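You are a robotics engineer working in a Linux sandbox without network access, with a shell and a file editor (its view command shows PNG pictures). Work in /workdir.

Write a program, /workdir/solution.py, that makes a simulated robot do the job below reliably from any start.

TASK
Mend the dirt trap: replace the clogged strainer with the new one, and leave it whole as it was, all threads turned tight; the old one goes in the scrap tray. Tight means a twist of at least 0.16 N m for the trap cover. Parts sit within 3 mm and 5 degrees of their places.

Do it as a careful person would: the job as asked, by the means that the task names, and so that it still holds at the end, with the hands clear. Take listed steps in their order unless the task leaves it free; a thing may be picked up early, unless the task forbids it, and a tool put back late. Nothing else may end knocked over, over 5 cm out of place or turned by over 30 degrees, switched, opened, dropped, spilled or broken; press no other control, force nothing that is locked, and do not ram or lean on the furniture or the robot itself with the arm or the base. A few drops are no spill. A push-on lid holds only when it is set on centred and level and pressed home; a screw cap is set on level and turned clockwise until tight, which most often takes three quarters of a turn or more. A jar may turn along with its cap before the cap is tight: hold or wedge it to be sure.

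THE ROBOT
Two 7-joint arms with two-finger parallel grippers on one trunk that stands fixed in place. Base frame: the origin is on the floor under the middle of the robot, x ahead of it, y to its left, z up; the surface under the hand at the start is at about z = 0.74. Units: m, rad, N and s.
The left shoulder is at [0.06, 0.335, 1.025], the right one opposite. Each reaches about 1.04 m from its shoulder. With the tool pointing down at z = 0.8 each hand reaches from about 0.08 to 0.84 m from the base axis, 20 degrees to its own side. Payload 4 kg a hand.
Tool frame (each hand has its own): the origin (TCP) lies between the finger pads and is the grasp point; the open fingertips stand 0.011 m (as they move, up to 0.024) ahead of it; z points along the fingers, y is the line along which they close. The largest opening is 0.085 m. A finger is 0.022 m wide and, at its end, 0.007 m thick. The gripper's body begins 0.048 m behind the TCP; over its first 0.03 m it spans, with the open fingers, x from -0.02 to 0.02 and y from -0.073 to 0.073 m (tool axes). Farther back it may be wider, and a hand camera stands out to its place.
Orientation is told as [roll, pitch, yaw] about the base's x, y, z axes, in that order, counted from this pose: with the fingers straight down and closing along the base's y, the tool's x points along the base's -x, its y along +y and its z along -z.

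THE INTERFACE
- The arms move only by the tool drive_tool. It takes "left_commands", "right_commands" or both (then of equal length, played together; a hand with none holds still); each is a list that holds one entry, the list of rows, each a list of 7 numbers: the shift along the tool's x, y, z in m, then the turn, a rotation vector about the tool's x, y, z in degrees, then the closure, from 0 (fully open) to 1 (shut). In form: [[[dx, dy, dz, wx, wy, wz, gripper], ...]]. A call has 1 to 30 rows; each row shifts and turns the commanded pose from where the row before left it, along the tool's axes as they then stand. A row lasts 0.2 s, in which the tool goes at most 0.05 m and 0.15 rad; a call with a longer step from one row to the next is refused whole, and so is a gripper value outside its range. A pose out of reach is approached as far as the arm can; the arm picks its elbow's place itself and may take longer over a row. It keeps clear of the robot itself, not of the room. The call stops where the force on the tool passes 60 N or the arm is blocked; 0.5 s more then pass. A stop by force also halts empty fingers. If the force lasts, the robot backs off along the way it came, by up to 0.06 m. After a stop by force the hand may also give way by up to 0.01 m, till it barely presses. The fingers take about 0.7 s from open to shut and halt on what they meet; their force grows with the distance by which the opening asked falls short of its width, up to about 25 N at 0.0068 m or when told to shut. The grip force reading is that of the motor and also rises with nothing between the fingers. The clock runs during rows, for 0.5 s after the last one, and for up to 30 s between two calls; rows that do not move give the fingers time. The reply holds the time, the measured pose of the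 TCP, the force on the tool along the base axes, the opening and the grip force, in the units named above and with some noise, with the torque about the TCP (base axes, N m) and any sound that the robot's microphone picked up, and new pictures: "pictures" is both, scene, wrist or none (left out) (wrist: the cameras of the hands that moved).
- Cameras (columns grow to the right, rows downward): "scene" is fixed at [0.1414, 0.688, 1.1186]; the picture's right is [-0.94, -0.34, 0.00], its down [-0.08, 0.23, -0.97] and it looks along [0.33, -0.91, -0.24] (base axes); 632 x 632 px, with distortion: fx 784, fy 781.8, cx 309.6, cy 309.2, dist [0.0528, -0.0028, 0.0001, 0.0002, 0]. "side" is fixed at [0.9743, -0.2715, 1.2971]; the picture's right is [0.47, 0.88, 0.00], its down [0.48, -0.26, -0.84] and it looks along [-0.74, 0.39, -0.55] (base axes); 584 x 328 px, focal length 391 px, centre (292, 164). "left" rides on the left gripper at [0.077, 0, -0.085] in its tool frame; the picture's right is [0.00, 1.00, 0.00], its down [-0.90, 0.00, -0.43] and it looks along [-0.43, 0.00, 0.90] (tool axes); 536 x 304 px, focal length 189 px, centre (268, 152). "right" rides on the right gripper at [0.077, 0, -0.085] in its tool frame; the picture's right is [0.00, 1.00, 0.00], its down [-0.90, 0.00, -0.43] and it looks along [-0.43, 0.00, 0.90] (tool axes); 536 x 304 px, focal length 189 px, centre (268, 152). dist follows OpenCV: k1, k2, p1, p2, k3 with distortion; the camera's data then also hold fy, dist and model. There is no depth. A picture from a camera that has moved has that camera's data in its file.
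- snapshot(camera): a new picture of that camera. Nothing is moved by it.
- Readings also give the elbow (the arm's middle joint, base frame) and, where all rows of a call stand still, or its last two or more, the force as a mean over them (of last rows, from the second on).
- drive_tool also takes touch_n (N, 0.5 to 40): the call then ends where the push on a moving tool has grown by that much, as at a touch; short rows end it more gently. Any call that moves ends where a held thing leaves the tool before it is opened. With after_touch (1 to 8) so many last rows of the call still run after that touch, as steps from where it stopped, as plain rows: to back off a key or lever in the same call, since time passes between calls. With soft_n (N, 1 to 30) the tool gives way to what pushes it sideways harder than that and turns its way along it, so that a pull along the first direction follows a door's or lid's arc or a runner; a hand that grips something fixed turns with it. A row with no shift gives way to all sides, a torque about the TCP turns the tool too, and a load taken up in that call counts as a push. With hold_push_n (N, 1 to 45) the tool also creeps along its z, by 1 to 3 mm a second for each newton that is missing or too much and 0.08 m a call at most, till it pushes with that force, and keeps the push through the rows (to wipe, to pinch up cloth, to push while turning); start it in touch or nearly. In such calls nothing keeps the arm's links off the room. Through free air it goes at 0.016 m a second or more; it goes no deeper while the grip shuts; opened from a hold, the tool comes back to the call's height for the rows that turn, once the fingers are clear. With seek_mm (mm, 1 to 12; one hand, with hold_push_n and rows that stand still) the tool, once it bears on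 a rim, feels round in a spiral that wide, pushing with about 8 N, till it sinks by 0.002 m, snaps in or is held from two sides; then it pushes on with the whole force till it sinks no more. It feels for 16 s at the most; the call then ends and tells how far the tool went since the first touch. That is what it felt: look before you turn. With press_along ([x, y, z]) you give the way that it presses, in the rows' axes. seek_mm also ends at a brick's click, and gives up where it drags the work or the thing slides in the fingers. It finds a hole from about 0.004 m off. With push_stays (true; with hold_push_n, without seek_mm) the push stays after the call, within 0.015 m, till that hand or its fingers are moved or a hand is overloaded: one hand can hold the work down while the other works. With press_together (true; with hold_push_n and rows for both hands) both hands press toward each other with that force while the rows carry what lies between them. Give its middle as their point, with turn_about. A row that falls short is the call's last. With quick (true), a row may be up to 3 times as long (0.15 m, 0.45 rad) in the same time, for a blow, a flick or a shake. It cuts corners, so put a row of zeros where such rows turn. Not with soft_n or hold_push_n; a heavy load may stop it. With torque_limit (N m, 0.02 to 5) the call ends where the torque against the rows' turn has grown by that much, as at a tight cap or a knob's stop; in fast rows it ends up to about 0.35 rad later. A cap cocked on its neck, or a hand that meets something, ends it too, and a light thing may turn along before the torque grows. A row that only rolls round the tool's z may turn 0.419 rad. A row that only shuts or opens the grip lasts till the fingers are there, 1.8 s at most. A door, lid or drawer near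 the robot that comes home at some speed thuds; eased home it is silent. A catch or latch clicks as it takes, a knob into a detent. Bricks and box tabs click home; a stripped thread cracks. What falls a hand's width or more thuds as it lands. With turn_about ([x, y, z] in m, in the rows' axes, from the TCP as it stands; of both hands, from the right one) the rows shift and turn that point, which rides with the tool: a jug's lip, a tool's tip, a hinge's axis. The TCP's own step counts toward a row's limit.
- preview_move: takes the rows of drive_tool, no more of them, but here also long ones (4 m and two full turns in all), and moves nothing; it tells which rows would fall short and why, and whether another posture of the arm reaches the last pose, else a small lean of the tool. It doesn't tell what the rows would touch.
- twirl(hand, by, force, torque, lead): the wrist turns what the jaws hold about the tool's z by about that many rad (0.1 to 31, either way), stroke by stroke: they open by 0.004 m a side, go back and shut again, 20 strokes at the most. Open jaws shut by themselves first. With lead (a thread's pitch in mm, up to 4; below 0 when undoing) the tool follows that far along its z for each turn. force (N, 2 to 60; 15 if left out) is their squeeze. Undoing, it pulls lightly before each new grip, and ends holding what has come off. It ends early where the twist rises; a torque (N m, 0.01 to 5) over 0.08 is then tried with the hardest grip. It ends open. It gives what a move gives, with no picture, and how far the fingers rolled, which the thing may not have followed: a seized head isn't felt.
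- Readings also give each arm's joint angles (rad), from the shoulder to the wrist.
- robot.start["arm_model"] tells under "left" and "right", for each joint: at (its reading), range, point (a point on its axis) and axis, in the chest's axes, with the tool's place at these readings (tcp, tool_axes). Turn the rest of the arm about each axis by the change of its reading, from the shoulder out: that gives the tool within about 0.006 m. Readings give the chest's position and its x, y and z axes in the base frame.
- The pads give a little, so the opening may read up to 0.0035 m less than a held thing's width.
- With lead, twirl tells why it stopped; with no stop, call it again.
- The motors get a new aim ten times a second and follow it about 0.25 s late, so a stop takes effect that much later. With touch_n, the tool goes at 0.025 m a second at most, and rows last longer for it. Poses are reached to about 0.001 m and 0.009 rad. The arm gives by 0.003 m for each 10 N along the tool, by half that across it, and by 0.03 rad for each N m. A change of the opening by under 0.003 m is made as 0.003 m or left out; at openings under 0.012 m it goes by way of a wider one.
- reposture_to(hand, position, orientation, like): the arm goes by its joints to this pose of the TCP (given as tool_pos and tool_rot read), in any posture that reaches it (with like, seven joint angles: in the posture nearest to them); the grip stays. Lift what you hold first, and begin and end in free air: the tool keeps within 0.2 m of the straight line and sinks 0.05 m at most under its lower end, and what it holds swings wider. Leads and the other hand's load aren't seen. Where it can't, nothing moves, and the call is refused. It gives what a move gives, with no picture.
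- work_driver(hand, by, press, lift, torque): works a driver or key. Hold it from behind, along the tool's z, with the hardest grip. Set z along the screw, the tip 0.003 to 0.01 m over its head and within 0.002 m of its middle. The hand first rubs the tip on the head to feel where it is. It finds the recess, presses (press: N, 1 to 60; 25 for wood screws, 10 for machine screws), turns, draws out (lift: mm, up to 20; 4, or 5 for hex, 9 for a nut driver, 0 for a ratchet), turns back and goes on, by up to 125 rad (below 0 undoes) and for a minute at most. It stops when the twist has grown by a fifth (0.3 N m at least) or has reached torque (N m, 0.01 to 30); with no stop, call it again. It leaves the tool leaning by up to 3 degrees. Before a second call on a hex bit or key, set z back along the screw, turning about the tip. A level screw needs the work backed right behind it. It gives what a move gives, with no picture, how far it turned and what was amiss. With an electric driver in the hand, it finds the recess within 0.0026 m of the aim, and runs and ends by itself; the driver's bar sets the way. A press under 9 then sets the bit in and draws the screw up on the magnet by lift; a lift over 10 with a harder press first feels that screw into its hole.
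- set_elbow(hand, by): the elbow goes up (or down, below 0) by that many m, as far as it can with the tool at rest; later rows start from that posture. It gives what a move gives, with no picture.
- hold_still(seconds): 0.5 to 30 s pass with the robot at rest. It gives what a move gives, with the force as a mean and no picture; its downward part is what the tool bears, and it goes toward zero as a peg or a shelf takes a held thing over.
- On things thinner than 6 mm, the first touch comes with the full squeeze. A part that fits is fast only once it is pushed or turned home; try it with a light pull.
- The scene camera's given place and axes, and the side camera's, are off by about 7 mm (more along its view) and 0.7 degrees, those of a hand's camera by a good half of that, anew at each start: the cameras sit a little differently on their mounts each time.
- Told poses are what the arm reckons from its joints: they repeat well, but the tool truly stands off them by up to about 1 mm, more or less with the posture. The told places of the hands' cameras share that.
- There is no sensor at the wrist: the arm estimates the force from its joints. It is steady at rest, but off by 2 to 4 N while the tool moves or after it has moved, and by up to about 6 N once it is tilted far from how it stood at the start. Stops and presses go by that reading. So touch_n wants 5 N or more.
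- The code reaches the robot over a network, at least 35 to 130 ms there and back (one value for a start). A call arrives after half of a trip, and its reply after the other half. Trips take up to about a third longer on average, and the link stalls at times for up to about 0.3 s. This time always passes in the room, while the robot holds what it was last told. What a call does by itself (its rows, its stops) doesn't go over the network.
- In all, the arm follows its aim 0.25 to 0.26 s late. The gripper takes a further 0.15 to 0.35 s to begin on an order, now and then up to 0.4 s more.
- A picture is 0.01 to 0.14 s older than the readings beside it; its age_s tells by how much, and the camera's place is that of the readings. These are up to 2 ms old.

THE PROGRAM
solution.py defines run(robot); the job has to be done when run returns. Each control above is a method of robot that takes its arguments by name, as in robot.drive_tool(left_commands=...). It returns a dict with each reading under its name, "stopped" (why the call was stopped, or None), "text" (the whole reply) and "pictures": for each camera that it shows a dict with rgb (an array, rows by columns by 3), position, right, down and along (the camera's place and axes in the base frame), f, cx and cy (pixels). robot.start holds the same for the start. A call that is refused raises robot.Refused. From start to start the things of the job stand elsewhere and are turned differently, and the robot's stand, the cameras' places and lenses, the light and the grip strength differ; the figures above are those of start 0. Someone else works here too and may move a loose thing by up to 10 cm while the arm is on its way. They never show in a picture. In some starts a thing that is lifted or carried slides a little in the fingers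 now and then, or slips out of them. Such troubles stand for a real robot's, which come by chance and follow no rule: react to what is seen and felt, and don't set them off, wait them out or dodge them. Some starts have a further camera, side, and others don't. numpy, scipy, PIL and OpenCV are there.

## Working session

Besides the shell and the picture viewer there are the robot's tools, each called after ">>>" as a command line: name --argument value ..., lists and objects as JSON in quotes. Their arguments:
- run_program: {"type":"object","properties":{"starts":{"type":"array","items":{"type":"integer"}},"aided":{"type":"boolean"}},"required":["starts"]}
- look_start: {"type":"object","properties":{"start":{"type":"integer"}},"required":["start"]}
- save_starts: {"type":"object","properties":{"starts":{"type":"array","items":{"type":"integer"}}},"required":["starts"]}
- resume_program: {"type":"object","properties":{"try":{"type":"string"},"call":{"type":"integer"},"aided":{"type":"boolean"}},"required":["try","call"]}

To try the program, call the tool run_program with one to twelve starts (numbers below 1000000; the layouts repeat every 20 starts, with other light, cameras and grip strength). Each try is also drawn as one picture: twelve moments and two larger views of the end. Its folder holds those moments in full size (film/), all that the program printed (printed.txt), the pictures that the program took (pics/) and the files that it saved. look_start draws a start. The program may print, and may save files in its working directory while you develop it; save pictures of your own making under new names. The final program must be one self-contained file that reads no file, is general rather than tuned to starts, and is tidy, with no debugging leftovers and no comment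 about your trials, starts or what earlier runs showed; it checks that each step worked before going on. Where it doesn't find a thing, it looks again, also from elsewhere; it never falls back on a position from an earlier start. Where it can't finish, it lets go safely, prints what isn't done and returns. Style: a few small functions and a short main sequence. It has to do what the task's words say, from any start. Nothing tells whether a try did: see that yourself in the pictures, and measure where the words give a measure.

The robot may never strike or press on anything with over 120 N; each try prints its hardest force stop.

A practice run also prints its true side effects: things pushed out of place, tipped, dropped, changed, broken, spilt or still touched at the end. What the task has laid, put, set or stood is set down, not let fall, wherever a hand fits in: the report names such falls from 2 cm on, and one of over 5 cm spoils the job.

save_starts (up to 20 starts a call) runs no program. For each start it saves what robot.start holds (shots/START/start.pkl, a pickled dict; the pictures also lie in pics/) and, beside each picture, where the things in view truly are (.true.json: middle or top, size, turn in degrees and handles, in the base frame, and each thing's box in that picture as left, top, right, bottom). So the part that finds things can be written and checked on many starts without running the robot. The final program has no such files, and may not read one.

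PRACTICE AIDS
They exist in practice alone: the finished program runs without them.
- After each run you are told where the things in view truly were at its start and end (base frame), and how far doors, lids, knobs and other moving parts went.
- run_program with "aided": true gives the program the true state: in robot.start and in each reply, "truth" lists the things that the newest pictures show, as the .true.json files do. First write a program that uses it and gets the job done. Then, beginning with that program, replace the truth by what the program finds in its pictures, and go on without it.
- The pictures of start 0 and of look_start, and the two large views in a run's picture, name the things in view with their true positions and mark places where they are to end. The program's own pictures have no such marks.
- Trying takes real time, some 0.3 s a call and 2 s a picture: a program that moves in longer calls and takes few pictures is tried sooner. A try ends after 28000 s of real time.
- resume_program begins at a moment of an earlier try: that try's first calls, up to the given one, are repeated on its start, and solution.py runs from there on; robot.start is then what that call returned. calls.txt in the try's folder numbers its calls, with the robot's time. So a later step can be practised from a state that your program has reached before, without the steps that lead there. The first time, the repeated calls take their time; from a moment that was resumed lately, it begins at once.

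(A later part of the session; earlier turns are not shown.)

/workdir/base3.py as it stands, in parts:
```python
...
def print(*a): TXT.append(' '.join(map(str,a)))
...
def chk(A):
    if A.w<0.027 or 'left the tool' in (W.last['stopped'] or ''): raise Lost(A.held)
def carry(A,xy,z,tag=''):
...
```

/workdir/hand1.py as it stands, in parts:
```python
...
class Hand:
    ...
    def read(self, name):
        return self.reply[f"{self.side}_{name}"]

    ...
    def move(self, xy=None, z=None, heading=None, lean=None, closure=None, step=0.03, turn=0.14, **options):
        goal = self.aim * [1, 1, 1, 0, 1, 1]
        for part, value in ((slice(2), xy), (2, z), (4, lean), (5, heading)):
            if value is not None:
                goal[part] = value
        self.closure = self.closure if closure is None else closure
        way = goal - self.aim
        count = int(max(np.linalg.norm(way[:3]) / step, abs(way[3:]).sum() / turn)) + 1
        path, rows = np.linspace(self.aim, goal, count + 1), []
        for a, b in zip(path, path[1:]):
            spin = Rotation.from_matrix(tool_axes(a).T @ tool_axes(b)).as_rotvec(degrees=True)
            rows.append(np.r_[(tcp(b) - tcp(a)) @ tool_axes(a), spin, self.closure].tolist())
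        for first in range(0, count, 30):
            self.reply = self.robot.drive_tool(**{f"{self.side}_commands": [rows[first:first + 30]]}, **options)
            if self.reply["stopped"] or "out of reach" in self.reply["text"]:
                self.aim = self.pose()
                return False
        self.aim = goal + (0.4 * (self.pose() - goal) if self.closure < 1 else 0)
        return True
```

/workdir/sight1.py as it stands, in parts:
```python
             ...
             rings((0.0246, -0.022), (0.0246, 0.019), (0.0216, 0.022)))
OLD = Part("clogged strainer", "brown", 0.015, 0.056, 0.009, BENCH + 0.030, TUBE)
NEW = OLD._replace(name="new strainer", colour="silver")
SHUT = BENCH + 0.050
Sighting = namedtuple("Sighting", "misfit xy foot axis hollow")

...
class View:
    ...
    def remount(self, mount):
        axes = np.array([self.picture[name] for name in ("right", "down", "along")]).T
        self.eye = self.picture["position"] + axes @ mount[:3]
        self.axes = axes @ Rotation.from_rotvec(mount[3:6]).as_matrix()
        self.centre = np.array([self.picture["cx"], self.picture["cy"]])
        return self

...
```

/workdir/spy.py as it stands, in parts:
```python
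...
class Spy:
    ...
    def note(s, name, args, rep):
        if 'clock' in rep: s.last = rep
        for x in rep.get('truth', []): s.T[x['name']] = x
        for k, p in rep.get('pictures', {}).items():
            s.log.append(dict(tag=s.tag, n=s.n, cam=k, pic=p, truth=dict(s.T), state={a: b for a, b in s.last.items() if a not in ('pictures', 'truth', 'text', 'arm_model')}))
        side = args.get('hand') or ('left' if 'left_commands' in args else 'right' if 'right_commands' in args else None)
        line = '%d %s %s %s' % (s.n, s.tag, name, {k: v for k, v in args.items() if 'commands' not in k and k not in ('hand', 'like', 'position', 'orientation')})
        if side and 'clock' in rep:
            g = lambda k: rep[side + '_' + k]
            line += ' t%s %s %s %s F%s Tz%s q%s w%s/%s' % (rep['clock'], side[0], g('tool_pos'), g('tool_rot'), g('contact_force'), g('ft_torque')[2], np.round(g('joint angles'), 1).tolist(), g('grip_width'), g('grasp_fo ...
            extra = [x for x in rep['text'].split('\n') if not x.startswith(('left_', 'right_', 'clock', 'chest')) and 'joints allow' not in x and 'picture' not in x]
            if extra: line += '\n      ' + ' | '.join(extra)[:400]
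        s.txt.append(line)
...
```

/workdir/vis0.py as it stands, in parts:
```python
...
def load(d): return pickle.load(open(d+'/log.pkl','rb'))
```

View /workdir/pics/b.png

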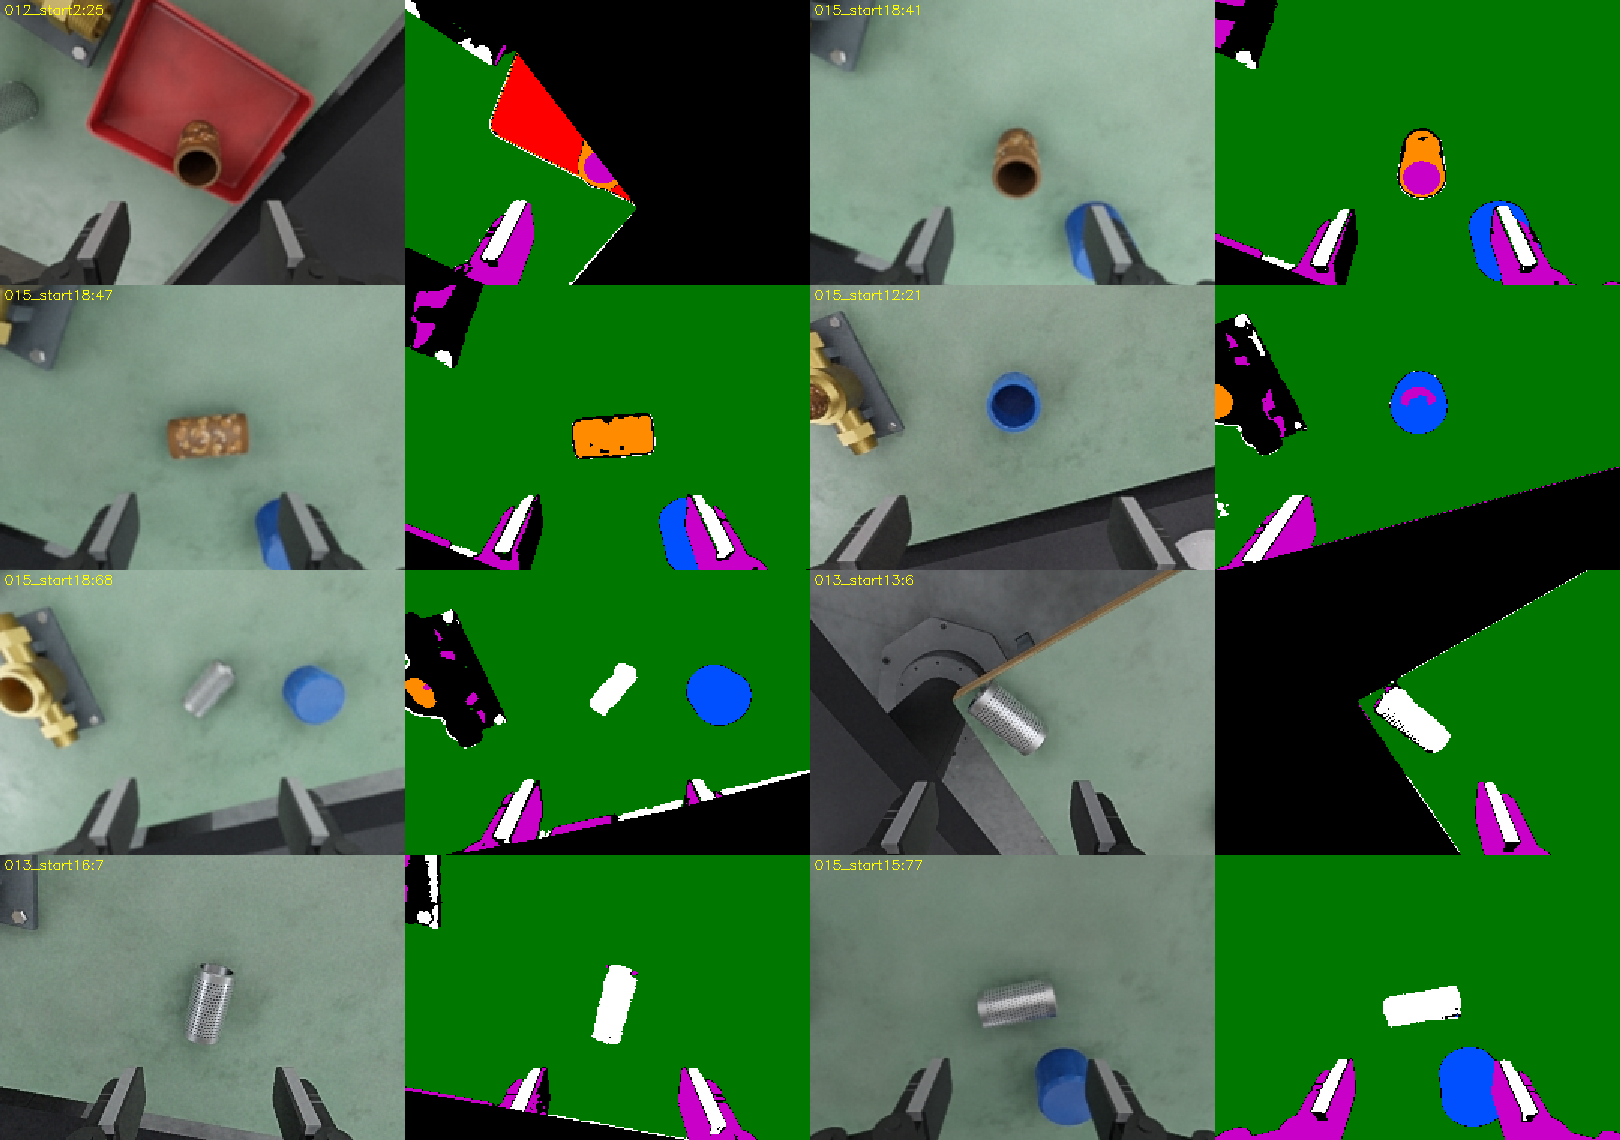

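View /workdir/pics/a.png

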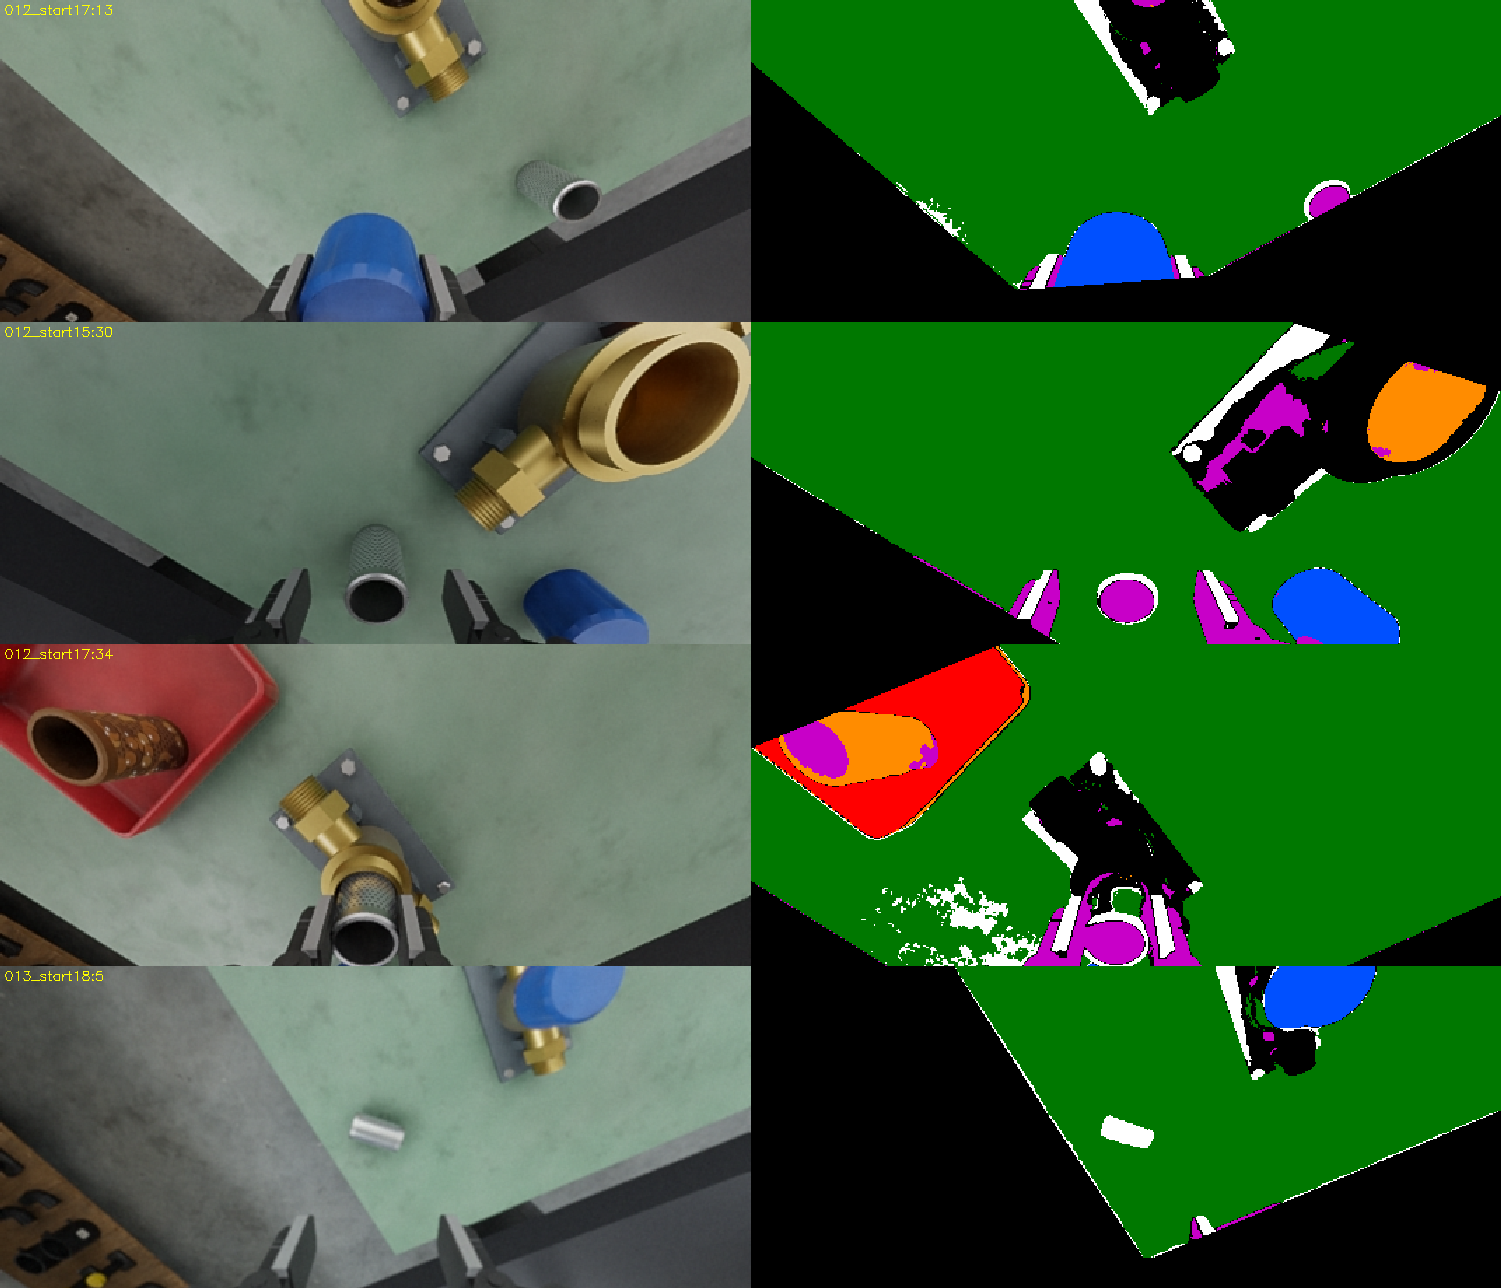

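```bash
cd /workdir && cat > main.py <<'E'
"""Mend the dirt trap: cover off, clogged strainer to the scrap tray, new strainer in, cover on tight.

One arm does the job, guided by its hand camera. Lengths are in m, angles in rad, places in the base frame.
"""
from collections import namedtuple

import cv2
import numpy as np
from numpy.linalg import norm
from scipy.ndimage import map_coordinates
from scipy.optimize import least_squares
from scipy.spatial import KDTree
from scipy.spatial.transform import Rotation

BENCH = 0.74
LOW, HIGH = BENCH + 0.122, BENCH + 0.22  # heights for carrying and close looks, and for wide looks
SHUT = BENCH + 0.05  # foot of the cover when it is screwed home
PITCH = 0.002  # of the cover's thread
TWIST = 0.25  # N m, with a margin over the 0.16 that counts as tight
PINCH = 0.011  # from the TCP to the part of the pads that grips
TRIES = 10

CIRCLE = np.array([[np.cos(a), np.sin(a)] for a in np.radians(range(0, 360, 5))])
GRID = np.mgrid[-0.4:0.4:0.004, -0.4:0.4:0.004].reshape(2, -1).T


def rings(*sizes):
    """Points on level circles, each given by its radius and height."""
    return np.vstack([np.c_[radius * CIRCLE, np.full(len(CIRCLE), z)] for radius, z in sizes])


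# grip: where the pads go, over its foot; seat: where its foot rests in the trap; body: its outline about its middle
Part = namedtuple("Part", "name colour radius height grip seat body")
COVER = Part("cover", "blue", 0.025, 0.044, 0.021, BENCH + 0.056,
             rings((0.0246, -0.022), (0.0246, 0.019), (0.0216, 0.022)))
OLD = Part("clogged strainer", "brown", 0.015, 0.056, 0.047, BENCH + 0.03, rings((0.014, -0.027), (0.014, 0.027)))
NEW = OLD._replace(name="new strainer", colour="silver", body=rings((0.0115, -0.027), (0.0115, 0.027)))
BORE = rings((0.0122, 0.0273))

# pose: "fitted" in the trap, "standing", "upturned" or "lying"; axis: the heading of a lying part
Sighting = namedtuple("Sighting", "misfit xy foot pose axis")


class Stuck(Exception):
    """The job cannot go on."""


class Mishap(Exception):
    """A part was missed or lost, so it has to be looked for again."""


def wrap(angle, period=2 * np.pi):
    return (angle + period / 2) % period - period / 2


def way(heading):
    return np.array([np.cos(heading), np.sin(heading)]).T


# ---------------------------------------------------------------- seeing

def outlines(mask):
    """The outer contours of a mask's blobs, largest first."""
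    mask = cv2.morphologyEx(mask.astype(np.uint8), cv2.MORPH_OPEN, np.ones((3, 3)))
    contours = cv2.findContours(mask, cv2.RETR_LIST, cv2.CHAIN_APPROX_NONE)[0]
    return sorted((c[:, 0] for c in contours if cv2.contourArea(c, True) < -40), key=cv2.contourArea, reverse=True)


def extent(pixels):
    """How far an outline reaches in each direction of the picture."""
    return (pixels @ CIRCLE.T).max(axis=0)


class View:
    """A hand camera's picture, sorted into colours, with its geometry."""

    def __init__(self, picture, mount):
        self.picture, self.centre = picture, np.array([picture["cx"], picture["cy"]])
        self.remount(mount)
        rgb = cv2.GaussianBlur(picture["rgb"].astype(np.float32), (0, 0), 0.6)
        hue, sat, val = cv2.split(cv2.cvtColor(rgb, cv2.COLOR_RGB2HSV))
        green = (hue > 70) & (hue < 185) & (sat > 0.06)
        usual_sat, usual_val = (np.median(x[green] if green.any() else x) for x in (sat, val))
        val = val / usual_val
        green &= (sat > 0.45 * usual_sat) & (val > 0.5)
        bench = np.zeros(green.shape, np.uint8)
        for blob in outlines(green)[:1]:
            cv2.fillConvexPoly(bench, cv2.convexHull(blob), 1)
        self.masks = dict(green=green, bench=bench, black=val < 0.25, dark=val < 0.4, bright=val > 0.75,
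                          blue=(abs(hue - 220) < 25) & (sat > 0.28),
                          red=(abs(hue - 178) > 170) & (sat > 0.25) & (val > 0.4),
                          brown=(abs(hue - 23) < 12) & (sat > 0.25),
                          silver=(bench > 0) & ~green & (sat < 0.2) & (val > 0.65))

    def remount(self, mount):
        """Corrects the camera's told place by a shift and a turn in its own axes."""
        axes = np.array([self.picture[name] for name in ("right", "down", "along")]).T
        self.eye = self.picture["position"] + axes @ mount[:3]
        self.axes = axes @ Rotation.from_rotvec(mount[3:6]).as_matrix()
        return self

    def pixels(self, points):
        seen = (points - self.eye) @ self.axes
        return self.centre + self.picture["f"] * seen[:, :2] / np.maximum(seen[:, 2:], 1e-3)

    def unproject(self, pixel, z):
        ray = self.axes @ np.r_[(pixel - self.centre) / self.picture["f"], 1]
        return self.eye + ray * (z - self.eye[2]) / ray[2]

    def shows(self, colour, places, z):
        pixels = self.pixels(np.c_[places, np.full(len(places), z)])
        return map_coordinates(self.masks[colour], pixels.T[::-1], order=0) > 0

    def share(self, colour, xy, z, radius):
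        """The share of a level circle that shows this colour."""
        return self.shows(colour, xy + radius * CIRCLE, z).mean()

    def clearance(self, places, colour, heights):
        """How far places are from anything that does not show this colour at these heights."""
        grid = self.eye[:2] + GRID
        free = np.all([self.shows(colour, grid, z) for z in heights], axis=0)
        return KDTree(grid[~free]).query(places)[0]


def match(view, blob, shape, start, ways=np.eye(3)[:2], axis=None):
    """Slides a shape along two ways, and turns a lying one, till it covers a blob: misfit, middle, axis."""
    def gaps(x):
        body = shape if axis is None else Rotation.from_euler("yz", [np.pi / 2, axis + x[3]]).apply(shape)
        return np.r_[extent(view.pixels(body + start + x[:2] @ ways)) + x[2] - seen, 3 * x[2]]

    seen, size = extent(blob), np.ptp(blob, axis=0).mean()
    if abs(gaps(np.zeros(4)).mean()) > 0.15 * size:
        return np.inf, start, axis
    best = least_squares(gaps, np.zeros(4), x_scale=[1e-3, 1e-3, 1, 0.05], max_nfev=30)
    return best.fun.std() / (0.5 + 0.012 * size), start + best.x[:2] @ ways, (axis or 0) + best.x[3]


def on_end(view, part, trap):
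    """Sightings of a part on its end: the cover by its outline, a strainer by its bore and its rim's colour."""
    shape, colours = (part.body, ["blue"]) if part is COVER else (BORE, ["black", "dark"])
    x, y = trap - view.eye[:2]
    up_and_across = np.array([[0, 0, 1], [-y, x, 0] / np.hypot(x, y)])
    for blob in (blob for colour in colours for blob in outlines(view.masks[colour])):
        misfit, middle, _ = match(view, blob, shape, np.r_[trap, part.seat + part.height / 2], up_and_across)
        foot, pose = middle[2] - part.height / 2, "fitted"
        if misfit > 1.5 or norm(middle[:2] - trap) > 0.006 or not -0.012 < foot - part.seat < 0.036:
            start = view.unproject(blob.mean(axis=0), BENCH + part.height / 2 + shape[:, 2].mean())
            misfit, middle, _ = match(view, blob, shape, np.r_[start[:2], BENCH + part.height / 2])
            foot, pose = BENCH, "standing"
        xy, top = middle[:2], foot + part.height
        if part is COVER:
            yield Sighting(misfit, xy, foot, pose if view.share("bright", xy, top, 0.01) > 0.6 else "upturned", 0)
        elif (view.share("brown", xy, top, 0.0138) > 0.5) == (part is OLD):
            yield Sighting(misfit, xy, foot, pose, 0)


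def on_side(view, part, trap):
    """Sightings of a lying part. The trap's mouth, which is brown too, is left out."""
    mouth = view.pixels(np.array([[*trap, COVER.seat]]))[0]
    for blob in outlines(view.masks[part.colour]):
        if cv2.pointPolygonTest(cv2.convexHull(blob), mouth, False) < 0:
            start = view.unproject(blob.mean(axis=0), BENCH + part.radius)
            for axis in np.radians(range(0, 180, 45)):
                misfit, middle, axis = match(view, blob, part.body, start, axis=axis)
                yield Sighting(misfit / 1.3, middle[:2], BENCH, "lying", axis)


def sight(view, part, trap):
    """The best sighting of a part over the bench or the tray, or None."""
    found = [seen for seen in (*on_end(view, part, trap), *on_side(view, part, trap)) if seen.misfit < 1
             and view.share("bench", seen.xy, BENCH, 0.03) + view.share("red", seen.xy, BENCH, 0.03) > 0.4]
    return min(found, key=lambda seen: seen.misfit, default=None)


# ---------------------------------------------------------------- moving

def tool_axes(pose):
    return Rotation.from_euler("xyz", pose[3:] + [0, 0, np.pi]).as_matrix() @ np.diag([-1, 1, -1])


def tcp(pose):
    return pose[:3] - PINCH * tool_axes(pose)[:, 2]


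class Hand:
    """One arm. A pose is the pinch's x, y, z, the roll, the lean toward the heading, and the camera's heading."""

    def __init__(self, robot, side):
        self.robot, self.side, self.reply = robot, side, robot.start
        self.sign = 1 if side == "right" else -1
        self.shoulder = np.array([0.06, -0.335 * self.sign])
        self.mount, self.closure, self.aim = np.zeros(6), 0.0, self.pose()

    def read(self, name):
        return self.reply[f"{self.side}_{name}"]

    def outward(self, place):
        x, y = place[:2] - self.shoulder
        return np.arctan2(y, x)

    def lean_for(self, xy):
        """The lean that brings a far place within reach."""
        return float(np.clip((norm(xy - self.shoulder) - 0.69) / 0.3, 0, 0.6))

    def pose(self):
        pose = np.r_[self.read("tool_pos"), self.read("tool_rot")]
        wrist = self.outward(pose) + self.sign * self.read("joint angles")[6]
        pose[5] = wrist + wrap(pose[5] - np.pi - wrist)
        pose[:3] += PINCH * tool_axes(pose)[:, 2]
        return pose

    def swing_to(self, x, y, z):
        """Goes by the joints to a posture with the wrist in the middle of its range."""
        heading = self.outward(np.array([x, y]))
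        self.reply = self.robot.reposture_to(hand=self.side, position=[x, y, z + PINCH],
                                             orientation=[0, 0, wrap(heading + np.pi)],
                                             like=[self.sign * heading, 0.7, 0, 1.5, 0, 1.0, 0])
        self.aim = self.pose()

    def drive(self, rows, **options):
        rows = [[*map(float, row), self.closure] for row in rows]
        self.reply = self.robot.drive_tool(**{f"{self.side}_commands": [rows]}, **options)
        return not self.reply["stopped"] and "out of reach" not in self.reply["text"]

    def move(self, xy=None, z=None, heading=None, lean=None, step=0.03, turn=0.14, **options):
        """Moves in a straight line, keeping what is not given, and tells whether it got there."""
        goal, rows = self.aim.copy(), []
        for index, value in ((slice(2), xy), (2, z), (slice(3, 5), None if lean is None else (0, lean)), (5, heading)):
            goal[index] = goal[index] if value is None else value
        count = int(max(norm((goal - self.aim)[:3]) / step, abs(goal - self.aim)[3:].sum() / turn)) + 1
        path = np.linspace(self.aim, goal, count + 1)
        for a, b in zip(path, path[1:]):
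            spin = Rotation.from_matrix(tool_axes(a).T @ tool_axes(b)).as_rotvec(degrees=True)
            rows.append(np.r_[(tcp(b) - tcp(a)) @ tool_axes(a), spin])
        arrived = all(self.drive(rows[first:first + 30], **options) for first in range(0, count, 30))
        trust = 1 if not arrived else 0.4 if self.closure < 1 else 0  # in the reading, against the goal
        self.aim = goal + trust * (self.pose() - goal)
        return arrived

    def carry(self, part, *goal, **options):
        arrived = self.move(*goal, **options)
        self.check(part)
        return arrived

    def check(self, part):
        if abs(self.read("grip_width") - 2 * part.radius) > 0.005 or "left the tool" in self.reply["text"]:
            raise Mishap(f"the {part.name} is not in the fingers")

    def open(self, width):
        self.closure = max(0.0, 1 - (width + 0.028) / 0.085)
        self.drive(np.zeros((1, 6)))

    def shut(self, part):
        self.closure = 1.0
        self.drive(np.zeros((1, 6)))
        self.check(part)

    def view(self):
        return View(self.robot.snapshot(camera=self.side)["pictures"][self.side], self.mount)

    def look(self, xy, z, twist=0.0):
        lean = self.lean_for(xy)
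        if self.aim[2] < LOW - 0.005:
            self.move(z=LOW)
        self.move(xy, z, self.outward(xy) + (0 if lean else twist), lean)
        return self.view()

    def looks(self, near, heights=(LOW, HIGH)):
        """Views of a place and their twists: from above, turned both ways, then from all around."""
        poses = [(near, z, 0) for z in heights] + [(near, HIGH, twist) for twist in (1.6, -1.6, 2.6)]
        poses += [(near + 0.2 * side, HIGH, twist) for twist in (0, 1.6) for side in CIRCLE[::12]]
        for xy, z, twist in poses:
            if xy is near or (xy[0] > 0.24 and 0.27 < norm(xy - self.shoulder) < 0.78):
                yield self.look(xy, z, twist), twist


# ---------------------------------------------------------------- the trap

def spot_trap(view):
    """Misfit and place of the blue blob that is most like the cover on the trap."""
    middle = SHUT + COVER.height / 2
    fits = [match(view, blob, COVER.body, view.unproject(blob.mean(axis=0), middle))
            for blob in outlines(view.masks["blue"] & (view.masks["bench"] > 0))]
    return min(((misfit, place[:2]) for misfit, place, _ in fits), key=lambda fit: fit[0], default=(np.inf, None))


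def calibrate(hand, xy):
    """Finds the trap's axis and the camera's true mount together, from views of the cover on all sides."""
    def gaps(x):
        fit = [extent(view.remount(x).pixels(body + [*x[6:8], 0])) + x[8] - seen for view, seen in covers]
        return np.r_[np.concatenate(fit) / 0.4, x[:6] / [0.003, 0.003, 0.006, 0.006, 0.006, 0.006]]

    body, covers = COVER.body + [0, 0, SHUT + COVER.height / 2], []
    for z, twist in ((HIGH, 0), (LOW, 1.8), (LOW, 0), (LOW, -1.8)):
        view = hand.look(xy, z, twist)
        expected = view.pixels(body + [*xy, 0]).mean(axis=0)
        covers += [(view, extent(blob)) for blob in outlines(view.masks["blue"])
                   if cv2.pointPolygonTest(blob, expected, False) > 0][:1]
    if len(covers) == 4:
        best = least_squares(gaps, np.r_[np.zeros(6), xy, 0], loss="soft_l1", x_scale=[1e-3] * 8 + [1])
        if abs(best.fun).mean() < 2.5:
            hand.mount = best.x[:6]
            return best.x[6:8]
    return None


def find_trap(robot):
    """Parks the farther arm and returns the job for the nearer one."""
    hands = [Hand(robot, side) for side in ("left", "right")]
    views = [View(robot.start["pictures"][hand.side], hand.mount) for hand in hands]
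    misfit, xy = min(map(spot_trap, views), key=lambda fit: fit[0])
    if misfit > 2:
        xy = np.mean([hand.aim[:2] for hand in hands], axis=0)
    hand, other = sorted(hands, key=lambda hand: norm(xy - hand.shoulder))
    other.swing_to(0.36, -0.45 * other.sign, 1.05)
    hand.swing_to(*xy.tolist(), HIGH)
    for view, _ in hand.looks(xy, [HIGH]):
        misfit, xy = spot_trap(view)
        trap = calibrate(hand, xy) if misfit < 2 else None
        if trap is not None:
            return Job(hand, trap)
    raise Stuck("the trap is not to be seen")


# ---------------------------------------------------------------- the job

class Job:
    def __init__(self, hand, trap):
        self.hand, self.trap, self.places = hand, trap, {}

    def find(self, part):
        """Looks for a part, first where it was last, and ends close above it: its sighting and that view."""
        hand = self.hand
        for view, twist in hand.looks(self.places.get(part.name, self.trap)):
            for _ in range(5):
                seen = sight(view, part, self.trap)
                if seen is None:
                    break
                if norm(np.r_[seen.xy, LOW] - hand.aim[:3]) < 0.01:
                    self.places[part.name] = seen.xy
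                    return seen, view
                view = hand.look(seen.xy, LOW, twist)
        raise Stuck(f"the {part.name} is not to be seen within reach")

    def free_place(self, ground, near):
        """A roomy place within reach, on the "green" bench or in the "red" tray."""
        least, ample, reach, heights = dict(green=(0.07, 0.12, 0.62, BENCH + np.array([0, 0.03, 0.056])),
                                            red=(0.03, 0.045, 0.85, [BENCH + 0.02]))[ground]
        for view, _ in self.hand.looks(near, [HIGH]):
            places = view.eye[:2] + GRID[::3]
            room, far = view.clearance(places, ground, heights), norm(places - self.hand.shoulder, axis=1)
            fit = (room > least) & (far > 0.3) & (far < reach)
            if fit.any():
                merit = np.minimum(room, ample) - 0.2 * norm(places - near, axis=1)
                return places[fit][merit[fit].argmax()]
        raise Stuck("there is no free place on the bench" if ground == "green" else "the tray is not to be seen")

    def take(self, part, seen, target):
        """Grips a part from above, watching that it stays put. Returns the grip's height over the ground."""
        hand, outward = self.hand, self.hand.outward(seen.xy)
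        lean = max(hand.lean_for(seen.xy), hand.lean_for(target))
        grip, top = (max(part.radius, 0.019), 2 * part.radius) if seen.pose == "lying" else (part.grip, part.height)
        hand.open(2 * part.radius)
        view = hand.look(seen.xy, LOW)
        if seen.pose == "lying":
            heading = outward + hand.sign + wrap(seen.axis - outward - hand.sign, np.pi)
        elif lean or seen.pose == "fitted":
            heading = outward
        else:
            twists = np.linspace(-1.5, 1.5, 21)
            fingers = seen.xy + np.array([[[1]], [[-1]]]) * (part.radius + 0.025) * way(outward + twists + np.pi / 2)
            room = view.clearance(fingers, "green", [BENCH + grip]).min(axis=0)
            heading = outward + twists[(np.minimum(room, 0.02) - 0.003 * abs(twists)).argmax()]
        hand.move(heading=heading, lean=lean if heading == outward else 0)
        hand.move(seen.xy, seen.foot + top + 0.025, step=0.015)
        again = sight(hand.view(), part, self.trap)
        if again is None or norm(again.xy - seen.xy) > 0.005:
            raise Mishap(f"the {part.name} has moved")
        hand.move(again.xy)
        hand.move(again.xy, seen.foot + grip, step=0.005, touch_n=10)
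        hand.shut(part)
        return hand.pose()[2] - seen.foot

    def unscrew(self, seen):
        """Turns the cover back stroke by stroke until it comes along with a light pull."""
        hand, outward, z = self.hand, self.hand.outward(self.trap), seen.foot + COVER.grip
        hand.open(2 * COVER.radius)
        hand.look(self.trap, LOW, -1.4)
        for _ in range(12):
            hand.move(self.trap, z, lean=0, step=0.01)
            hand.shut(COVER)
            z = min(z + 2.8 * PITCH / (2 * np.pi), COVER.seat + COVER.grip)
            hand.carry(COVER, z=z, heading=outward + 1.4, turn=0.3)
            before = hand.pose()[2]
            hand.carry(COVER, z=z + 0.004)
            if hand.pose()[2] - before > 0.003:
                return COVER.grip
            hand.move(z=z)
            hand.open(2 * COVER.radius)
            hand.move(heading=outward - 1.4, turn=0.3)
        raise Stuck("the cover does not come off")

    def lower(self, part, z, seek=False):
        """Lowers the held part until it rests, and tells whether that is at about this height of the pinch."""
        hand = self.hand
        hand.carry(part, z=z + 0.012, step=0.005, touch_n=8)
        for _ in range(3):
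            touched = not hand.carry(part, z=z - 0.008, step=0.002, touch_n=6)
            if hand.pose()[2] < z + 0.003:
                break
            if seek:
                hand.drive(np.zeros((5, 6)), hold_push_n=8, seek_mm=6)
                hand.aim = hand.pose()
        return touched and hand.pose()[2] < z + 0.012

    def put(self, part, grip, ground, place, twist=0.0):
        """Carries the held part to a place on the ground, or into the trap, and lets go once it rests there."""
        hand = self.hand
        for _ in range(3):
            hand.carry(part, z=LOW, step=0.015)
            hand.carry(part, place, LOW, hand.outward(place) + twist)
            floor = dict(trap=part.seat, green=BENCH, red=BENCH + 0.004)[ground]
            clear = ground == "trap" or hand.view().share(ground, place, floor, 0.02) > 0.7
            if clear and self.lower(part, floor + grip, seek=ground == "trap"):
                self.places[part.name] = place
                hand.open(2 * part.radius)
                hand.move(z=LOW, step=0.015)
                return
            ground = "green" if ground == "trap" else ground
            place = self.free_place(ground, place)
        raise Stuck(f"the {part.name} cannot be set down")

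    def tip(self, part, seen):
        """Moves a fallen part into the open, then turns it a quarter turn with a leaning grip."""
        hand, across = self.hand, self.hand.sign * np.pi / 2
        place = self.free_place("green", seen.xy)
        self.put(part, self.take(part, seen, place), "green", place, across)
        seen, _ = self.find(part)
        heading, lying = hand.outward(seen.xy) + across, seen.pose == "lying"
        heading += wrap(seen.axis - heading, np.pi) if lying else 0
        hand.move(seen.xy, LOW, heading, 0.87)
        hand.move(z=BENCH + (max(part.radius, 0.019) if lying else part.height / 2), step=0.005, touch_n=10)
        hand.shut(part)
        hand.carry(part, z=BENCH + 0.045)
        hand.carry(part, lean=0.87 - np.pi / 2)
        self.lower(part, BENCH + (part.height / 2 if lying else part.radius))
        hand.open(2 * part.radius)
        hand.move(z=LOW, step=0.015)

    def arrived(self, part, ground, seen, view):
        if ground == "trap":
            return seen.pose == "fitted" and seen.foot < part.seat + 0.004
        red, green = (view.share(colour, seen.xy, BENCH + 0.01, 0.024) for colour in ("red", "green"))
        return seen.pose != "fitted" and (ground == "green" or red > 2 * green + 0.1)

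    def bring(self, part, ground):
        """Brings a part from wherever it is to the "green" bench, the "red" tray or the "trap"."""
        hand = self.hand
        for _ in range(TRIES):
            seen, view = self.find(part)
            if self.arrived(part, ground, seen, view):
                return
            try:
                if ground == "trap" and seen.pose in ("lying", "upturned"):
                    self.tip(part, seen)
                    continue
                place = self.trap if ground == "trap" else self.free_place(ground, self.trap)
                screwed = part is COVER and seen.pose == "fitted"
                self.put(part, self.unscrew(seen) if screwed else self.take(part, seen, place), ground, place)
            except Mishap as mishap:
                print(f"Trying again: {mishap}.")
                self.places[part.name] = hand.aim[:2]
                let_go(hand)
        raise Stuck(f"the {part.name} did not get to its place")

    def tighten(self):
        """Screws the cover down until the twist is reached with the cover back at its first height."""
        hand, tight = self.hand, False
        for _ in range(6):
            seen, _ = self.find(COVER)
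            if seen.pose != "fitted":
                self.bring(COVER, "trap")
            elif tight and seen.foot < SHUT + 0.001:
                return
            else:
                hand.move(self.trap, seen.foot + COVER.grip, hand.outward(self.trap), 0, step=0.01)
                hand.move(self.trap, seen.foot + COVER.grip, hand.outward(self.trap), 0)
                hand.reply = hand.robot.twirl(hand=hand.side, by=25, force=30, lead=1000 * PITCH, torque=TWIST)
                hand.aim, tight = hand.pose(), "rose to the torque" in hand.reply["text"]
                hand.open(2 * COVER.radius)
        raise Stuck("the cover does not tighten")


def let_go(hand):
    """Sets down what the hand still holds, opens it and draws it up."""
    width = hand.read("grip_width")
    if hand.closure == 1 and hand.read("grasp_force") > 10 and width > 0.01:
        hand.move(z=BENCH + 0.015, step=0.002, touch_n=6)
        hand.open(width)
    hand.move(z=max(LOW, hand.aim[2]), step=0.015)
    hand.open(2 * COVER.radius)


def run(robot):
    steps = [("take the cover off", lambda: job.bring(COVER, "green")),
             ("put the clogged strainer in the scrap tray", lambda: job.bring(OLD, "red")),
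             ("fit the new strainer", lambda: job.bring(NEW, "trap")),
             ("set the cover on", lambda: job.bring(COVER, "trap")),
             ("tighten the cover", lambda: job.tighten())]
    job = None
    try:
        job = find_trap(robot)
        while steps:
            steps[0][1]()
            steps.pop(0)
        print("The dirt trap is mended.")
    except (Stuck, robot.Refused) as trouble:
        print(f"Stopped: {trouble}. Not done: {'; '.join(name for name, _ in steps)}.")
    if job:
        let_go(job.hand)
        job.hand.move(z=HIGH)
E
cat > t4.py <<'E'
import sys,glob,pickle,time,importlib
from main import *
import main,vis0
np.set_printoptions(linewidth=250,suppress=True)
NAMES={'cover':'trap cover','clogged strainer':'clogged strainer','new strainer':'new strainer'}
class Fake:
    def __init__(s,P): s.P=list(P); s.mount=np.zeros(6)
    def look(s,*a): return View(s.P.pop(0),s.mount)
def do(d):
    out=[]
    L=vis0.load(d); E=[e for e in L if e['tag']=='calib']
    tc=np.array(L[3]['truth']['trap cover']['centre'][:2])
    if len(E)>4: E=[E[i] for i in (0,1,5,6)]
    h=Fake(e['pic'] for e in E); trap=calibrate(h,tc) if E else tc
    for k,e in enumerate(L):
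        if e['cam'] not in('left','right') or e['tag']=='start' or e.get('n')==0: continue
        v=View(e['pic'],h.mount)
        for part in (COVER,OLD,NEW):
            t0=time.time(); s=sight(v,part,trap); dt=time.time()-t0
            t=e['truth'].get(NAMES[part.name])
            if t is None: t=dict(centre=[*tc,0.798],tilt=0,foot_top_z=[0.77,0])
            c=np.array(t['centre']); u=v.pixels(c[None]+[0,0,0.02])[0]
            lying=45<t['tilt']<135
            rest=min(abs(t['foot_top_z'][0]-z) for z in(0.738,0.744,part.seat,0.79))<0.0035 or (lying and abs(c[2]-part.radius-0.742)<0.004)
            pose='lying' if lying else 'fitted' if norm(c[:2]-tc)<0.005 else 'upturned' if t['tilt']>135 and part is COVER else 'standing'
            under=norm(np.array(e['state'][e['cam']+'_tool_pos'][:2])-c[:2])<0.012
            held=e['state'][e['cam']+'_grasp_force']>10
            covered=pose=='fitted' and part is not COVER and norm(np.array(e['truth']['trap cover']['centre'][:2])-tc)<0.01
            vis=rest and not covered and not(held and under) and (under or 40<u[0]<496 and 30<u[1]<165)
            out.append(dict(d=d,k=k,tag=e['tag'],part=part.name,vis=vis,under=under,rest=rest,pose=pose,u=u,dt=dt,z=e['state'][e['cam']+'_tool_pos'][2],
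                s=s and (round(s.misfit,2),(s.xy-c[:2]-(trap-tc))*1e3,round((s.foot-t['foot_top_z'][0])*1e3,1),s.pose)))
    return out
if __name__=='__main__':
    from multiprocessing import Pool
    with Pool(2) as p: out=sum(p.map(do,sorted(sum((glob.glob('runs/%s_*'%a) for a in sys.argv[1:]),[]))),[])
    pickle.dump(out,open('t4.pkl','wb'))
E
cat > t5.py <<'E'
import pickle,numpy as np,sys
from numpy.linalg import norm
np.set_printoptions(linewidth=250,suppress=True,precision=2)
O=pickle.load(open('t4.pkl','rb'))
print('time',np.percentile([o['dt'] for o in O],[50,90,100]))
ok=lambda o:o['s'] and norm(o['s'][1])<8 and o['s'][3]==o['pose']
for part in('cover','clogged strainer','new strainer'):
  for pose in('fitted','standing','upturned','lying'):
   for under in (True,False):
    A=[o for o in O if o['part']==part and o['vis'] and o['pose']==pose and o['under']==under]
    G=[o for o in A if ok(o)]
    if not A: continue
    print(part,pose,'under' if under else 'aside',len(G),'of',len(A),'misfit',np.percentile([o['s'][0] for o in G] or [0],[50,90,100]),'err',np.percentile([norm(o['s'][1]) for o in G] or [0],[50,90,100]),'dz',np.percentile([o['s'][2] for o in G] or [0],[0,50,100]))
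    for o in [o for o in A if not ok(o)][:8 if under else 3]: print('     miss',o['d'][5:],o['k'],o['tag'],o['z'],o['u'].round(),o['s'])
  for o in O:
    if o['part']==part and o['s'] and norm(o['s'][1])>25 and o['rest']: print('     FALSE',o['d'][5:],o['k'],o['tag'],o['s'])
E
export OMP_NUM_THREADS=1 OPENBLAS_NUM_THREADS=1; time python t4.py 011 012 013 015 && python t5.py | cut -c1-170
```

```text
time [0.05 0.1  0.22]
cover fitted under 139 of 141 misfit [0.41 0.63 0.85] err [0.18 0.49 1.21] dz [-1.7  0.   2.2]
     miss 012_start17 8 calib 0.8795 [261. 156.] None
     miss 012_start19 8 calib 0.8801 [268. 151.] None
cover fitted aside 3 of 3 misfit [0.42 0.42 0.42] err [3.86 4.53 4.7 ] dz [-3.7 -2.4  0.2]
cover standing under 160 of 160 misfit [0.26 0.33 0.61] err [0.69 1.22 1.7 ] dz [-1.  0.  0.]
cover standing aside 110 of 111 misfit [0.24 0.3  0.8 ] err [1.05 1.84 4.28] dz [0. 0. 0.]
     miss 015_start13 54 old2 0.8619 [417.  34.] (np.float64(0.9), array([2.76, 0.07]), 0.0, 'lying')
cover upturned under 12 of 12 misfit [0.43 0.47 0.49] err [1.45 2.3  2.73] dz [0. 0. 0.]
cover lying under 23 of 23 misfit [0.37 0.47 0.5 ] err [1.08 2.11 3.3 ] dz [4. 6. 8.]
cover lying aside 1 of 1 misfit [0.21 0.21 0.21] err [1.8 1.8 1.8] dz [7. 7. 7.]
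clogged strainer fitted under 79 of 81 misfit [0.36 0.52 0.65] err [0.18 0.45 1.25] dz [-3.5  1.1  2.7]
     miss 012_start20 18 near clogged strainer 0.8556 [269. 174.] None
     miss 015_start18 35 oldin 0.8604 [266. 171.] None
clogged strainer fitted aside 36 of 40 misfit [0.36 0.55 0.8 ] err [1.07 1.45 1.84] dz [-1.1  0.6  2.8]
     miss 015_start18 9 cover0 0.9505 [129. 129.] None
     miss 015_start18 15 cover1 0.9514 [128. 126.] None
     miss 015_start18 21 cover2 0.9512 [128. 130.] None
clogged strainer standing under 68 of 73 misfit [0.31 0.48 0.75] err [1.24 2.82 7.2 ] dz [-4.  0.  2.]
     miss 015_start18 40 old0 0.9499 [269. 127.] None
     miss 015_start18 41 old0 0.8603 [266. 155.] None
     miss 015_start18 43 old0 0.8615 [269. 155.] None
     miss 015_start18 52 old2 0.951 [267. 126.] None
     miss 015_start18 53 old2 0.8607 [267. 155.] None
clogged strainer standing aside 36 of 38 misfit [0.35 0.47 0.55] err [3.93 5.46 7.73] dz [-4. -4.  0.]
     miss 012_start2 29 near new strainer 0.8173 [461. 157.] (np.float64(0.29), array([-8.16,  1.46]), -4.0, 'standing')
     miss 015_start18 39 empty 0.8712 [452.  75.] (np.float64(0.9), array([-10.61, -12.4 ]), 0.0, 'lying')
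clogged strainer lying under 21 of 21 misfit [0.3  0.39 0.52] err [0.9  2.29 2.44] dz [1. 1. 6.]
clogged strainer lying aside 1 of 1 misfit [0.3 0.3 0.3] err [0.89 0.89 0.89] dz [6. 6. 6.]
     FALSE 015_start12 42 old0 (np.float64(0.92), array([-100.47,  471.73]), 0.0, 'lying')
new strainer fitted under 13 of 13 misfit [0.34 0.54 0.59] err [0.75 1.07 1.11] dz [-0.7  0.9  2.3]
new strainer fitted aside 8 of 9 misfit [0.48 0.66 0.77] err [1.34 1.73 2.55] dz [0.3  1.75 2.6 ]
     miss 012_start15 36 over trap cover 0.8794 [146.  30.] None
new strainer standing under 112 of 112 misfit [0.39 0.56 0.71] err [1.02 1.55 2.28] dz [0. 0. 1.]
new strainer standing aside 67 of 67 misfit [0.39 0.56 0.71] err [1.47 2.59 5.44] dz [0. 0. 0.]
new strainer lying under 50 of 54 misfit [0.59 0.81 0.99] err [2.07 4.85 7.68] dz [1. 6. 7.]
     miss 013_start13 8 fallen 0.8711 [270. 144.] None
     miss 013_start13 9 fallen 0.871 [270. 144.] None
     miss 015_start15 75 new2 0.8899 [268. 136.] None
     miss 015_start15 81 new3 0.8898 [267. 135.] None
new strainer lying aside 5 of 6 misfit [0.66 0.82 0.87] err [1.98 2.63 3.01] dz [1. 6. 7.]
     miss 013_start13 4  0.8715 [167. 121.] None
     FALSE 012_start14 5 calib (np.float64(0.98), array([ 501.68, -103.11]), 0.0, 'lying')
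     FALSE 012_start17 45 gripped trap cover (np.float64(0.87), array([-121.67,  111.68]), -30.0, 'lying')
     FALSE 012_start20 18 near clogged strainer (np.float64(0.43), array([-95.96,  74.05]), np.float64(30.9), 'fitted')
     FALSE 015_start12 54 old2 (np.float64(0.89), array([ 4.2 , 29.46]), 0.0, 'standing')
     FALSE 015_start13 5 calib (np.float64(0.83), array([592.14, -94.82]), 0.0, 'standing')
     FALSE 015_start13 11 cover0 (np.float64(0.58), array([ 144.78, -127.76]), np.float64(30.6), 'fitted')
     FALSE 015_start13 23 cover2 (np.float64(0.69), array([ 146.34, -128.07]), np.float64(31.3), 'fitted')
     FALSE 015_start13 29 cover3 (np.float64(0.57), array([ 145.58, -127.91]), np.float64(30.8), 'fitted')
     FALSE 015_start15 57 oldtray (np.float64(0.76), array([   5.98, -109.2 ]), 0.0, 'standing')
     FALSE 015_start18 9 cover0 (np.float64(0.57), array([  71.79, -151.02]), np.float64(30.8), 'fitted')
     FALSE 015_start18 15 cover1 (np.float64(0.67), array([  71.76, -151.02]), np.float64(31.3), 'fitted')
     FALSE 015_start18 21 cover2 (np.float64(0.69), array([  72.44, -150.95]), np.float64(31.3), 'fitted')
     FALSE 015_start18 27 cover3 (np.float64(0.69), array([  71.56, -151.07]), np.float64(31.9), 'fitted')
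     FALSE 015_start18 39 empty (np.float64(0.48), array([  17.23, -314.91]), 0.0, 'standing')
     FALSE 015_start18 40 old0 (np.float64(0.64), array([  18.09, -312.98]), 0.0, 'standing')
     FALSE 015_start18 41 old0 (np.float64(0.47), array([  16.97, -313.28]), 0.0, 'standing')
     FALSE 015_start18 42 old0 (np.float64(0.36), array([  17.6 , -312.71]), 0.0, 'standing')
     FALSE 015_start18 43 old0 (np.float64(0.5), array([  17.29, -312.84]), 0.0, 'standing')
     FALSE 015_start18 52 old2 (np.float64(0.62), array([  29.41, -307.42]), 0.0, 'standing')
     FALSE 015_start18 53 old2 (np.float64(0.47), array([  29.09, -307.95]), 0.0, 'standing')
real	1m24.989s
user	2m27.025s
sys	0m1.098s
```

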